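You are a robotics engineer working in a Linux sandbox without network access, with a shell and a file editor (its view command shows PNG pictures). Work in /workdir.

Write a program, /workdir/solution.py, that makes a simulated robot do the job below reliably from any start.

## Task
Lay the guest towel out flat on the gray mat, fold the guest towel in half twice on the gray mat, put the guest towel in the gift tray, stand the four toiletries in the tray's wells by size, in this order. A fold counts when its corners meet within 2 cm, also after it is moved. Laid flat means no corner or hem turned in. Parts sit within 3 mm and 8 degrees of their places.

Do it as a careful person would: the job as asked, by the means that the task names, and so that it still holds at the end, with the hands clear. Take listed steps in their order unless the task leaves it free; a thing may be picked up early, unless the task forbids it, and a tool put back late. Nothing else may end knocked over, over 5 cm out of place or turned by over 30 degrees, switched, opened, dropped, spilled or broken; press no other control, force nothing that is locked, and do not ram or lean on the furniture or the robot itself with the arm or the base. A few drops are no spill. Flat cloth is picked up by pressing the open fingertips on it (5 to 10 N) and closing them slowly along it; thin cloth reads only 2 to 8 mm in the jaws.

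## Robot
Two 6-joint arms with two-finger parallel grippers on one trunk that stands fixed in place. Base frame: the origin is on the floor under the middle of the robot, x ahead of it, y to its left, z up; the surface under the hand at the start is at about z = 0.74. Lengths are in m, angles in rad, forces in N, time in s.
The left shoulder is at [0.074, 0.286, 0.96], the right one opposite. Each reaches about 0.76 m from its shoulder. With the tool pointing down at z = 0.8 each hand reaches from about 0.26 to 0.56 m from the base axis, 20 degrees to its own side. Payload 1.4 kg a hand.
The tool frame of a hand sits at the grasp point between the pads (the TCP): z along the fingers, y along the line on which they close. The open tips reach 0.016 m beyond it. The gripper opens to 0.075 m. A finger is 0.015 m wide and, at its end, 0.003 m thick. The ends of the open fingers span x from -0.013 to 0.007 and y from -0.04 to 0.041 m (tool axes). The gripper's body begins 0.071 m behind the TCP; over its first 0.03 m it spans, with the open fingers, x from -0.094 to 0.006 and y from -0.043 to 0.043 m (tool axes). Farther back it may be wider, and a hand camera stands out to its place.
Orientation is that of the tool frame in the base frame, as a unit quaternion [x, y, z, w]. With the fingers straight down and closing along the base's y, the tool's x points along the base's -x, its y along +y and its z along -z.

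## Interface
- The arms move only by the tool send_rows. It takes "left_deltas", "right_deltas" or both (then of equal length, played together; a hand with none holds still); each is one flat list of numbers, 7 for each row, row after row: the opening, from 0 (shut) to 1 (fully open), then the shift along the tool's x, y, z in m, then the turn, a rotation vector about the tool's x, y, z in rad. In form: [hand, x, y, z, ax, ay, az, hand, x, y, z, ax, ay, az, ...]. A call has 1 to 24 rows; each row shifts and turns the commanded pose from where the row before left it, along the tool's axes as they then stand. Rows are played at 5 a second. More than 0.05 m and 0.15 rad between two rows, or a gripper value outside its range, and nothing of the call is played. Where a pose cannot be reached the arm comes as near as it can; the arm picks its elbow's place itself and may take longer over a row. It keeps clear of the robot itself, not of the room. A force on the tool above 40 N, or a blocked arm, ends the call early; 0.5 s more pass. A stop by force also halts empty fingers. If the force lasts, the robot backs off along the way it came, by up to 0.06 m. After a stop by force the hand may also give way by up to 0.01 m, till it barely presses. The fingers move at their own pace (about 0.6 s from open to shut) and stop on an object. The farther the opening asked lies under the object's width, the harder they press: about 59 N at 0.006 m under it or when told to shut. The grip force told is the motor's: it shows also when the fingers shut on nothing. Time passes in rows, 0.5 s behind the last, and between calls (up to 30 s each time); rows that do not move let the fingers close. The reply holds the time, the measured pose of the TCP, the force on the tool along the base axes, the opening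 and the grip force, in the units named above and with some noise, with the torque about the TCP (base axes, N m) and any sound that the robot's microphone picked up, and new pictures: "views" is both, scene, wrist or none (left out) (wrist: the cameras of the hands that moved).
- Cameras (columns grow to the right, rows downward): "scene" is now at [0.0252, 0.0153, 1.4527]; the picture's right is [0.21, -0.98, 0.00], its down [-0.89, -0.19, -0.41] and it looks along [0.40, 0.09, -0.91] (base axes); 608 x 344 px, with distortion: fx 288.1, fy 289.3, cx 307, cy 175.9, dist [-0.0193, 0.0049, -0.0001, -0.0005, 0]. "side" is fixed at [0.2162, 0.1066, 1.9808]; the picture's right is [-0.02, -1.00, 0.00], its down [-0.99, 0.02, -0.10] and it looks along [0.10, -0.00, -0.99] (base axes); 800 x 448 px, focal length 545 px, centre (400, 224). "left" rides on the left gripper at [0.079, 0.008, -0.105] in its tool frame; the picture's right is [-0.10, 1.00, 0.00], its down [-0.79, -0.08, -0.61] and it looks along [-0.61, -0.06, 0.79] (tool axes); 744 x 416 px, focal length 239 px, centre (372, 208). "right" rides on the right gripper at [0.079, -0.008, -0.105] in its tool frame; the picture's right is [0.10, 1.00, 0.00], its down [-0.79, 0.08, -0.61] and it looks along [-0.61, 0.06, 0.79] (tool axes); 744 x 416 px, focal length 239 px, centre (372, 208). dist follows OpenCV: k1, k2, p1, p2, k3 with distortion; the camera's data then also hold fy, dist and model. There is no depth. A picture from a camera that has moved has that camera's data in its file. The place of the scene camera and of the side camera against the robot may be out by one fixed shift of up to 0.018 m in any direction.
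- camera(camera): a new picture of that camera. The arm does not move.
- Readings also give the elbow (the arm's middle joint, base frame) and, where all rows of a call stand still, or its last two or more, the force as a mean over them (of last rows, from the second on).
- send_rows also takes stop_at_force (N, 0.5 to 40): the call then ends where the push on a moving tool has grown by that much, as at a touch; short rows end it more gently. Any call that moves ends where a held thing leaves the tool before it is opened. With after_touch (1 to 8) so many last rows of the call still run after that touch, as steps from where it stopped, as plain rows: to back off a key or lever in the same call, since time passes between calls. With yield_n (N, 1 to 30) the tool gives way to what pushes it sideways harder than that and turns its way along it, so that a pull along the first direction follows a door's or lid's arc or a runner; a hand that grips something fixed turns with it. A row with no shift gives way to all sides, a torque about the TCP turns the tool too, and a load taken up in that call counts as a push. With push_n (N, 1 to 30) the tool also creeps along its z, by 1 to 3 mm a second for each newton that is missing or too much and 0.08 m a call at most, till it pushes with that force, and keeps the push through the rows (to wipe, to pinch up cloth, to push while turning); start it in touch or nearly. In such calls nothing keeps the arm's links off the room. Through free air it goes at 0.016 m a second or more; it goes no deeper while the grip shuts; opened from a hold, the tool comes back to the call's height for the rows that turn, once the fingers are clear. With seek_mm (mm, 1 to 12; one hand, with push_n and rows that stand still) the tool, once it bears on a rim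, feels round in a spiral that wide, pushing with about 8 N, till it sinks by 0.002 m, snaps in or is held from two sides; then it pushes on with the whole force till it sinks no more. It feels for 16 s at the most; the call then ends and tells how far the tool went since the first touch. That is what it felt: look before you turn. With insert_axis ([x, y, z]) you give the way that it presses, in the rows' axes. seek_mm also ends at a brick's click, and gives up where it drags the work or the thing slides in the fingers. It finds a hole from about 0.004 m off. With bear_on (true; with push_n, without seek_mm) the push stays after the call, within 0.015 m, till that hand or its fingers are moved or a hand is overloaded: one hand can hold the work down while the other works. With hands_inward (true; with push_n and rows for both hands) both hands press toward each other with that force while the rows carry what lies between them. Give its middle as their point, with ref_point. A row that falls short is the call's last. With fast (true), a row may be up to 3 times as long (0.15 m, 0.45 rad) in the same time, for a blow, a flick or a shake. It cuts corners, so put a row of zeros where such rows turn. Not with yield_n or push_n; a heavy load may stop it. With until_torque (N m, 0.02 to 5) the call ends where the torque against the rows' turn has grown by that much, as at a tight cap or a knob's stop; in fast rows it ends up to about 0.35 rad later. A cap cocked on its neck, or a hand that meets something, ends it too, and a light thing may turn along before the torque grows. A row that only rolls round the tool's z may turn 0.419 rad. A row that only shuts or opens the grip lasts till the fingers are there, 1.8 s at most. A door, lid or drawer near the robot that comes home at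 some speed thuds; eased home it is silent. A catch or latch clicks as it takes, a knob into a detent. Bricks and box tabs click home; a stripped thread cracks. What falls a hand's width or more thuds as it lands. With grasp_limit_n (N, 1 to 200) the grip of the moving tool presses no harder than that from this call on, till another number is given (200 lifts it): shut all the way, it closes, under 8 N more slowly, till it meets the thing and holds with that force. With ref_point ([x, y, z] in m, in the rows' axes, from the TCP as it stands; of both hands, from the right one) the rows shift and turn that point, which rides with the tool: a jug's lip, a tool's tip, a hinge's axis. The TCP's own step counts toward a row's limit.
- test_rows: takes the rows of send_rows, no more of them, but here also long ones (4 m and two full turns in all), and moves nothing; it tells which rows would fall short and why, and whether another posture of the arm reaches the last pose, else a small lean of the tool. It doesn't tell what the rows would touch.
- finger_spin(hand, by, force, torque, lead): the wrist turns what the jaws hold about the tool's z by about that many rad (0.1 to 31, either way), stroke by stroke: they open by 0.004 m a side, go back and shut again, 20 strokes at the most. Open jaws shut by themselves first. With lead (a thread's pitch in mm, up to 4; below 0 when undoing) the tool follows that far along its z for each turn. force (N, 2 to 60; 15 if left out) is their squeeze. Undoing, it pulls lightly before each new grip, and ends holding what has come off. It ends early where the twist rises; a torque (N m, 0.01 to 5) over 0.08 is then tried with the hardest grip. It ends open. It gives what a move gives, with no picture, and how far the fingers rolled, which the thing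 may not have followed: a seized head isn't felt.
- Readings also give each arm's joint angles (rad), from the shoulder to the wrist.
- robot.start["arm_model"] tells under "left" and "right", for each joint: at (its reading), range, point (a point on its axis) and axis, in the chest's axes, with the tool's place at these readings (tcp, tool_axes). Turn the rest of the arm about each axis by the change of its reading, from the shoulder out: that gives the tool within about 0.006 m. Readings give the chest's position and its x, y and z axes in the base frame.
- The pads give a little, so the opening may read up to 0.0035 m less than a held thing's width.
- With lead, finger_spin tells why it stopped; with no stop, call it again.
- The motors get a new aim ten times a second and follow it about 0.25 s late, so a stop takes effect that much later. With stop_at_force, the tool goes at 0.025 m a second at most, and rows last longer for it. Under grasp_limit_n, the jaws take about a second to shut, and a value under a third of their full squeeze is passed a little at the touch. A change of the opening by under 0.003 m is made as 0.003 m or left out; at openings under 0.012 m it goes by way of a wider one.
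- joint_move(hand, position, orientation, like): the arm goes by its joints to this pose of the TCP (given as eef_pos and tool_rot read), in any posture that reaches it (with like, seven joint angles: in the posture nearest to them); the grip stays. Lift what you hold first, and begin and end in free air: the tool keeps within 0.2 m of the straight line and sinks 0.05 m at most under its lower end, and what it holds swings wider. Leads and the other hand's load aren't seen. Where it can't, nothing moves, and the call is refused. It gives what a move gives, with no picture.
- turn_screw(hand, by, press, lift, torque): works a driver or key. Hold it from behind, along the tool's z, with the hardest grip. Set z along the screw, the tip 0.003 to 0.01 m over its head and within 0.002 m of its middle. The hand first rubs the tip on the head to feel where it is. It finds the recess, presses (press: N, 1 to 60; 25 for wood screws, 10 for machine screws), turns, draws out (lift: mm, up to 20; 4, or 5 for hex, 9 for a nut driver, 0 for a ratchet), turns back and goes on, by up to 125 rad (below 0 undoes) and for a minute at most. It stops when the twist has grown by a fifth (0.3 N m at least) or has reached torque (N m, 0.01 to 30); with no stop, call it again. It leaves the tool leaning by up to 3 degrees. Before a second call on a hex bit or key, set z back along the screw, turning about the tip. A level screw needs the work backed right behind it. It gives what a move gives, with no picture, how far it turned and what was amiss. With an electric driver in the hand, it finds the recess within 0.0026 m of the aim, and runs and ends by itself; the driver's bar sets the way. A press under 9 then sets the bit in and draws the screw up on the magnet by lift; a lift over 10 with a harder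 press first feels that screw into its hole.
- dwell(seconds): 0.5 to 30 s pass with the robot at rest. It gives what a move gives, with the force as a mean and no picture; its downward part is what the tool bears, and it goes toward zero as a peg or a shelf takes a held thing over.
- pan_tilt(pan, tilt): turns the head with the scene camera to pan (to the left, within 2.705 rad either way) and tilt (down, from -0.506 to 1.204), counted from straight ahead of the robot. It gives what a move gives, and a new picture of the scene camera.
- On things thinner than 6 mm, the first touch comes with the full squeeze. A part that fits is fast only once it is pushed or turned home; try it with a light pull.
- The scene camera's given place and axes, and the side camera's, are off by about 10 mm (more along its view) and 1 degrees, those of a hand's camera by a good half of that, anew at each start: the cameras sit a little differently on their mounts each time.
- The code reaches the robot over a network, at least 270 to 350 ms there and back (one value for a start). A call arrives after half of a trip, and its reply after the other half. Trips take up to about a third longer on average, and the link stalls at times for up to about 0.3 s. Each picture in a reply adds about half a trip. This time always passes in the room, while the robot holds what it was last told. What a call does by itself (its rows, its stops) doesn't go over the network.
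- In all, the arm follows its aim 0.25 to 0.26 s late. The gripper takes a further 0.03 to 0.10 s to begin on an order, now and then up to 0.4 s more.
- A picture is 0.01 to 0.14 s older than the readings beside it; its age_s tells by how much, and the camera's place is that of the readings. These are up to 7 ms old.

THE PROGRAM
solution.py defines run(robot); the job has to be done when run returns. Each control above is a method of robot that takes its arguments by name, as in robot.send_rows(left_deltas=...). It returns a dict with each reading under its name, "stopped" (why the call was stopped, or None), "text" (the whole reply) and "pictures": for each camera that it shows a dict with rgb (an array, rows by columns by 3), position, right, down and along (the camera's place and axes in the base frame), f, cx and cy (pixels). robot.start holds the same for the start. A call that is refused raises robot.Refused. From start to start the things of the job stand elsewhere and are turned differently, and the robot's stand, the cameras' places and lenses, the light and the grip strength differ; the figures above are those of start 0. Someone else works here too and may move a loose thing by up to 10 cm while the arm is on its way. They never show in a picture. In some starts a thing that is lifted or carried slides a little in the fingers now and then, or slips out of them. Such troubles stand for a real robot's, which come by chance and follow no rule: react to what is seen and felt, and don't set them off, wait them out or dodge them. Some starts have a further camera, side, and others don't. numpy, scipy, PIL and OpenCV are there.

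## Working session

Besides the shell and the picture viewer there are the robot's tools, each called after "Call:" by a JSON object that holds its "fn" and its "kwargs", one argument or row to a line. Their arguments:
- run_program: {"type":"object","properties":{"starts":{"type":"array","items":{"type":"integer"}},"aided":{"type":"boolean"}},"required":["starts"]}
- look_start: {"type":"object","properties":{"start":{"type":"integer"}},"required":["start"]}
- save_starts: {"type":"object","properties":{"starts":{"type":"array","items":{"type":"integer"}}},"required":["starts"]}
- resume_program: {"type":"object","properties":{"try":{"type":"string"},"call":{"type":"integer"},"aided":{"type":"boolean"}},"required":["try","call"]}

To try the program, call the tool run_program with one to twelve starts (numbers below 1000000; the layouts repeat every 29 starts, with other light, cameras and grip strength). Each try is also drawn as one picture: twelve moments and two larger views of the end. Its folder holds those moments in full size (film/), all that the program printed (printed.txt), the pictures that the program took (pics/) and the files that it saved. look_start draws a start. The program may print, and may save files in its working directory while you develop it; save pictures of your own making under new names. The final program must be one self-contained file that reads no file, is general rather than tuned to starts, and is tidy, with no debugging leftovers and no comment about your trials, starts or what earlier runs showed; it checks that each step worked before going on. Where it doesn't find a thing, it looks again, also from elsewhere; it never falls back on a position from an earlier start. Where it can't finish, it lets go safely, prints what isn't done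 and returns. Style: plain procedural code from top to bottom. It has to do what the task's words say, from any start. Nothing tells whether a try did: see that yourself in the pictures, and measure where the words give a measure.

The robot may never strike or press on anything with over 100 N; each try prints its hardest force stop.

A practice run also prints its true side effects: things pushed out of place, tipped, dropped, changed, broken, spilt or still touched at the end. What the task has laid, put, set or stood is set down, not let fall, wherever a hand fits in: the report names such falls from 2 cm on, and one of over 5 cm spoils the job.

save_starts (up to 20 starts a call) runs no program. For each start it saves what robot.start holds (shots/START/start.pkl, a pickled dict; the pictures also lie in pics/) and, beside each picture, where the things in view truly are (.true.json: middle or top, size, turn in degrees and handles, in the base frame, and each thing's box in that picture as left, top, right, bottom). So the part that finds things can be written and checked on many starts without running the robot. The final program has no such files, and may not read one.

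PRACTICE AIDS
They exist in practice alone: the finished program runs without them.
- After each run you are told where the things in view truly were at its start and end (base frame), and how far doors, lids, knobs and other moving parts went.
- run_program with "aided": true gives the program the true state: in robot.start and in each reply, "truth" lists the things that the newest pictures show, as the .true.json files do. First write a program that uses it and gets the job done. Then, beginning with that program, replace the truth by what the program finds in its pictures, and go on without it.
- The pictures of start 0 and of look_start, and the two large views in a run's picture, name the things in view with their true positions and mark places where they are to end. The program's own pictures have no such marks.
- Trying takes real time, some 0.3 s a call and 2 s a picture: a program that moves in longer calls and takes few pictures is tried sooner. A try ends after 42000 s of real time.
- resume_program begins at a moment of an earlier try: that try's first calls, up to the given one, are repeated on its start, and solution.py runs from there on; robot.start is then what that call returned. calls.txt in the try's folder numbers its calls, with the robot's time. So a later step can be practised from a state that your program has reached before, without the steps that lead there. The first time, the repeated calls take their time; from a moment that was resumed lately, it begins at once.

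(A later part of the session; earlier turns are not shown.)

```bash
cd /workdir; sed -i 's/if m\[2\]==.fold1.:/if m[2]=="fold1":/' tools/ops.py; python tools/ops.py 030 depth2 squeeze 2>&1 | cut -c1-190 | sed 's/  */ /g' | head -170
```

```text
start2440 [525]{'depth2': None, 'squeeze': None}
 577 fold1 stays(-0.1 +1.6) moves(+0.4 -0.0) top 2.7 w5.0 w4.3
 [587]{'depth2': 0.05, 'squeeze': 5.5}
 627 fold2 al -0.1 +0.8 -0.8 ac +1.6 +1.4 +1.6 z [0. 0.8 1.6 2.4] gap 1.6 span 1.7 top 4.5 w15.5 cant0.60
 651 after stroke al +1.0 +0.4 +0.5 ac +3.2 +2.3 +3.1 z [0. 0.7 4. 4. ] gap -0.1 span 3.3 top 4.7
 692 fold1 stays(-5.4 +0.7) moves(-3.8 +0.2) top 6.3 w11.5
start2471 [417]{'depth2': None, 'squeeze': None}
 463 fold1 stays(+0.1 +0.5) moves(+0.4 +2.5) top 2.3 w4.2 w3.1
 [472]{'depth2': 0.06, 'squeeze': 5.5}
 512 fold2 al -0.0 +3.7 +0.7 ac +0.5 +0.8 -1.2 z [0. 0.5 1.4 3.4] gap 3.0 span 3.7 top 5.1 w13.6 cant0.40
 531 after stroke al +0.1 +3.7 +2.5 ac +0.5 +0.7 -1.7 z [0. 0.5 1.4 1.4] gap 1.2 span 3.7 top 5.1
 MISS w8.7
 MISS
 MISS
 MISS
 MISS
start2514 [154]{'depth2': None, 'squeeze': None}
 204 fold1 stays(-0.4 +1.1) moves(+0.3 -0.1) top 2.2 w3.5 w4.7
 [214]{'depth2': 0.05, 'squeeze': 12}
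 254 fold2 al -0.3 +0.1 -1.6 ac +1.0 +1.3 +1.6 z [0. 0.9 1.9 2.2] gap 1.7 span 2.3 top 4.3 w13.3 cant0.60
 278 after stroke al +0.8 +1.2 +1.0 ac +0.9 +0.2 -0.4 z [0. 0.8 1.8 4. ] gap 0.2 span 1.4 top 4.2
 318 fold1 stays(-4.1 -0.9) moves(-4.4 -3.0) top 5.9 w11.7
 [501]{'depth2': 0.05, 'squeeze': 12}
 548 fold1 stays(+0.7 -0.6) moves(+1.1 +1.7) top 2.3 w2.7 w3.1
 572 fold1 stays(+0.7 -0.5) moves(+1.2 +1.7) top 2.3
 [572]{'depth2': 0.04, 'squeeze': 5.5}
 608 fold2 al +0.7 +0.6 -0.7 ac -0.6 +0.9 -0.6 z [0. 0.9 1.2 1.9] gap 1.2 span 1.9 top 4.9 w12.5 cant0.80
 629 after stroke al -0.6 +0.8 -0.6 ac -0.8 -0.7 +0.6 z [0. 0.9 1.2 1.9] gap 1.4 span 1.9 top 4.7
 676 after mat al -0.9 +0.8 +0.4 ac -4.8 -4.3 -3.1 z [0. 0. 0.2 1.7] gap 0.4 span 4.8 top 4.9 (0.0,0.02,0.06,0.065,0.025,0.45,15) w23.8
 729 after mat al -0.7 +0.8 +0.9 ac -4.6 -4.4 -2.8 z [0. 0. 0.1 1.7] gap -0.1 span 4.6 top 4.8 (0.3,0.025,0.028,0.06,0.008,0.45,15) w19.1
 784 after tray al -2.3 -1.1 +2.6 ac -7.8 -7.8 -7.5 z [1.7 0. 0. 0. ] gap -3.7 span 8.1 top 8.5 (0.0,0.03,0.035,0.06,0.025,0.2,200) w13.7
 MISS
 MISS
 MISS
 MISS
 MISS
 MISS
 MISS
 MISS
 MISS
 MISS
 MISS
 MISS
 MISS
 MISS
 MISS
 MISS
 MISS
 MISS
 MISS
 MISS
 MISS
 MISS
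 MISS
 MISS
 MISS
 MISS
 MISS
 MISS
 MISS
 MISS
 MISS
 MISS
 MISS
 MISS
 MISS
 MISS
 MISS
 MISS
 MISS
 MISS
 MISS
 MISS
 MISS
 MISS
 MISS
start2546 [483]{'depth2': None, 'squeeze': None}
 533 fold1 stays(+0.9 -1.0) moves(+1.7 +0.4) top 2.6 w5.1 w8.5
 [543]{'depth2': 0.04, 'squeeze': 5.5}
 583 fold2 al +0.9 +0.5 -0.4 ac -0.8 +0.4 -0.0 z [0. 1.3 1.3 2.7] gap 0.9 span 1.5 top 4.0 w11.9 cant0.70
 605 after stroke al +1.0 +0.4 -0.3 ac -0.7 +0.7 +0.2 z [0. 1.1 1.1 2.5] gap 0.7 span 1.6 top 3.9
 652 after mat al +1.2 +4.4 +5.9 ac -0.4 -4.5 -6.2 z [0. 0.9 0. 3.1] gap -1.5 span 8.6 top 3.7 (0.3,0.025,0.028,0.06,0.008,0.45,15) w12.6
 [787]{'depth2': 0.04, 'squeeze': 5.5}
 837 fold1 stays(+0.4 -1.0) moves(+0.7 -0.3) top 2.7 w3.7 w4.8
 862 fold1 stays(+0.3 -0.9) moves(+0.8 -0.3) top 2.4
 [862]{'depth2': 0.05, 'squeeze': 5.5}
 902 fold2 al +0.4 +0.3 -1.5 ac -0.8 -0.0 +0.4 z [0. 1.1 1.5 2.9] gap 1.8 span 2.2 top 4.1 w16.7 cant0.90
 926 after stroke al -0.6 +0.0 +0.4 ac -0.4 -0.4 +1.5 z [0. 0.8 1.3 2.9] gap -0.4 span 2.1 top 4.0
 973 after mat al +3.6 +13.9 +16.7 ac -2.5 -2.0 -3.3 z [1.3 0. 0. 0. ] gap -2.8 span 17.0 top 5.3 (0.0,0.03,0.035,0.06,0.025,0.2,200) w8.5
start2578 [239]{'depth2': None, 'squeeze': None}
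 288 fold1 stays(+1.0 -0.9) moves(+1.1 +0.1) top 2.2 w5.1 w3.4
 [298]{'depth2': 0.05, 'squeeze': 5.5}
 338 fold2 al +0.7 +1.2 -0.2 ac -0.7 -0.3 -0.7 z [0. 0.5 0.9 2.4] gap 1.4 span 1.5 top 4.6 w16.0 cant0.65
 360 after stroke al +0.6 +1.1 -0.2 ac -0.7 -0.3 -0.7 z [0. 0.5 0.9 1.9] gap 1.3 span 1.4 top 4.6
 402 fold1 stays(-20.1 -1.7) moves(+0.8 +0.0) top 4.3 w11.2
 [776]{'depth2': 0.05, 'squeeze': 5.5}
 825 fold1 stays(+0.0 -0.2) moves(+0.1 -0.8) top 2.3 w4.4 w3.1
 849 fold1 stays(-0.0 -0.1) moves(+0.1 -0.8) top 2.3
 [849]{'depth2': 0.06, 'squeeze': 5.5}
 890 fold2 al -0.1 +4.3 +2.1 ac -0.1 -0.8 +0.9 z [0. 0.6 0.1 1.7] gap 2.2 span 4.5 top 3.5 w14.3 cant0.85
 914 after stroke al -0.1 +4.3 +2.1 ac -0.1 -0.8 +0.9 z [0. 0.6 0.1 1.6] gap 2.2 span 4.5 top 3.4
 954 after mat al -0.1 +4.5 +2.7 ac +0.2 -0.2 +1.3 z [0. 1. 0. 0.5] gap 1.8 span 4.6 top 3.6 (0.0,0.03,0.035,0.06,0.025,0.2,200) w12.2
 1007 after mat al -0.5 +5.2 +3.7 ac +0.2 +1.6 +3.2 z [0. 1.4 0. 0.4] gap 1.5 span 5.9 top 3.6 (0.6,0.016,0.016,0.06,0.012,0.45,200) w7.1
start2608 [161]{'depth2': None, 'squeeze': None}
 214 fold1 stays(+0.7 -0.4) moves(+0.8 +0.9) top 2.2 w4.1 w4.3
 [224]{'depth2': 0.06, 'squeeze': 5.5}
 263 fold2 al +0.6 +0.8 -0.4 ac -0.4 +0.6 -0.2 z [0. 0.7 1. 2.2] gap 1.2 span 1.5 top 3.9 w13.7 cant0.80
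 289 after stroke al +0.4 +0.8 +0.2 ac -0.3 +0.7 -0.1 z [0. 0.6 1. 2. ] gap 0.6 span 1.1 top 3.9
 336 after mat al +4.5 +5.6 +4.0 ac +3.1 +6.5 +5.1 z [0. 0. 0.1 0.6] gap 1.6 span 8.6 top 4.1 (0.6,0.016,0.016,0.06,0.012,0.45,200) w7.6
 [517]{'depth2': 0.06, 'squeeze': 5.5}
 568 fold1 stays(+0.0 -0.1) moves(+0.1 -0.2) top 2.1 w4.5 w2.7
 592 fold1 stays(-0.0 -0.1) moves(+0.1 -0.3) top 2.1
 [592]{'depth2': 0.05, 'squeeze': 12}
 632 fold2 al -0.1 +0.4 -0.9 ac -0.1 +0.1 +0.6 z [0. 0.6 2.4 2.4] gap 1.3 span 1.4 top 3.9 w13.9 cant0.80
 657 after stroke al +0.0 +0.8 +0.1 ac -0.1 +0.0 +0.8 z [0. 0.6 2.8 2.4] gap 0.7 span 1.0 top 4.8
 721 after mat al +0.0 +0.8 -1.1 ac -0.1 -0.4 +0.2 z [0. 0.6 1.8 1.9] gap 1.9 span 2.0 top 3.8 (0.0,0.015,0.035,0.072,0.012,0.45,15) w23.0
 774 after mat al +3.2 +3.9 +2.5 ac +0.6 +0.5 +1.0 z [0. 0. 0.8 2. ] gap 1.4 span 3.9 top 4.2 (0.0,0.022,0.035,0.065,0.025,0.45,15) w23.0
 827 after tray al +3.2 +3.9 +2.8 ac +0.2 +0.0 +1.0 z [0. 0. 0.6 2.5] gap 1.1 span 3.9 top 6.4 (0.6,0.022,0.022,0.07,0.025,0.45,15) w24.7
 885 after mat al +0.8 +1.3 -0.5 ac +0.9 +0.2 +1.3 z [0. 0.5 0.9 1.6] gap 1.9 span 2.1 top 4.0 (0.0,0.02,0.06,0.065,0.025,0.45,15) w24.5
start2611 [189]{'depth2': None, 'squeeze': None}
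 241 fold1 stays(+0.0 +0.1) moves(+0.5 -0.5) top 2.3 w5.0 w4.6
 263 fold1 stays(-0.1 +0.1) moves(+0.5 +0.1) top 2.4
 [263]{'depth2': 0.05, 'squeeze': 12}
 306 fold2 al -0.2 +0.2 -1.3 ac +0.1 +1.1 +0.2 z [0. 0.6 0.6 3. ] gap 1.5 span 1.7 top 4.2 w14.9 cant0.76
 330 after stroke al -1.2 -1.9 -1.3 ac -0.0 +0.7 -0.4 z [0. 0.4 0.9 4.4] gap -0.6 span 2.0 top 4.6
 MISS w22.4
 [547]{'depth2': 0.05, 'squeeze': 12}
 593 fold1 stays(-0.3 -0.2) moves(+0.7 -1.3) top 2.4 w2.6 w2.6
 [603]{'depth2': 0.04, 'squeeze': 5.5}
 643 fold2 al -0.3 +1.4 -0.6 ac -0.3 -1.0 +0.8 z [0. 0.6 1.1 1.8] gap 2.0 span 2.7 top 4.2 w6.6 cant0.45
 667 after stroke al -0.2 -1.2 +0.1 ac -0.2 -0.5 +1.2 z [0. 0.3 1.1 3.5] gap -1.3 span 2.1 top 5.5
 729 after mat al -0.6 +0.4 +3.4 ac -0.6 -3.8 -2.0 z [0.1 0.6 1. 0. ] gap -3.0 span 4.2 top 4.4 (0.0,0.015,0.035,0.072,0.012,0.45,15) w17.5
 779 after mat al +1.7 +1.1 +6.0 ac -3.9 -7.6 -4.9 z [0.3 0.4 0.7 0. ] gap -4.9 span 7.8 top 4.9 (0.0,0.022,0.035,0.065,0.025,0.45,15) w20.5
 [933]{'depth2': 0.04, 'squeeze': 5.5}
 984 fold1 stays(-0.3 +1.6) moves(+0.2 -0.1) top 2.0 w3.6 w4.0
 1007 fold1 stays(-0.3 +1.5) moves(+0.2 -0.1) top 2.0
 [1007]{'depth2': 0.05, 'squeeze': 5.5}
 1050 fold2 al -0.2 +0.4 -1.2 ac +1.6 +2.1 +2.0 z [0. 0.3 1.2 1.5] gap 1.5 span 2.3 top 4.0 w12.5 cant0.75
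 1069 after stroke al -0.3 +0.4 -1.2 ac +1.5 +2.1 +2.1 z [0. 0.3 1.1 1.5] gap 1.5 span 2.4 top 4.0
start2651 [323]{'depth2': None, 'squeeze': None}
 373 fold1 stays(+0.3 -0.4) moves(+0.7 -0.2) top 2.8 w4.4 w3.3
 396 fold1 stays(+0.4 -0.4) moves(+0.7 -0.3) top 2.7
 [396]{'depth2': 0.04, 'squeeze': 5.5}
 436 fold2 al +0.3 +1.3 -0.8 ac -0.4 +0.0 +0.3 z [0. 0.5 1.6 1.7] gap 2.1 span 2.1 top 4.3 w12.9 cant0.71
 460 after stroke al +0.4 +1.3 +0.0 ac -0.4 -0.1 +0.4 z [0. 0.5 1.5 1.7] gap 1.3 span 1.4 top 4.4
 506 after mat al +2.2 +3.4 +2.7 ac -0.1 +0.4 +0.8 z [0. 0. 0. 1.9] gap 0.7 span 3.4 top 5.0 (0.0,0.022,0.035,0.065,0.025,0.45,15) w26.3
 557 after mat al +0.6 +1.4 +0.5 ac -0.7 -0.4 -0.6 z [0. 0.5 1. 1.6] gap 0.9 span 1.4 top 4.1 (0.6,0.022,0.022,0.07,0.025,0.45,15) w22.6
 612 after tray al +5.3 +7.5 +7.3 ac +9.8 +10.5 +10.1 z [0. 0. 0.2 2.5] gap 0.1 span 12.9 top 6.2 (0.0,0.02,0.06,0.065,0.025,0.45,15) w25.5
 MISS
 MISS
 MISS
 MISS
 MISS
 MISS
 MISS
 MISS
 MISS
 MISS
 MISS
 MISS
 MISS
 MISS
 MISS
 MISS
 MISS
 MISS
 MISS
 MISS
 MISS
 MISS
```

```bash
cd /workdir; ls; wc -l src/*.py
```

```text
__pycache__
pics
runs
shots
sim
solution.py
src
start0
tmp
tools
   139 src/a_base.py
   116 src/b_move.py
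   229 src/c_see.py
   147 src/d_survey.py
    76 src/dev.py
    86 src/e_tray.py
   155 src/f_hand.py
   126 src/g_towel.py
   486 src/h_cloth.py
   236 src/i_fold.py
   139 src/j_things.py
   340 src/k_wells.py
    16 src/l_main.py
    80 src/x10.py
    23 src/x11.py
    65 src/x12.py
    52 src/x13.py
    49 src/x14.py
    58 src/x15.py
   100 src/x16.py
   107 src/x2.py
    63 src/x3.py
    69 src/x4.py
    21 src/x5.py
    33 src/x6.py
    37 src/x7.py
    13 src/x8.py
    25 src/x9.py
    25 src/xp.py
  3111 total
```

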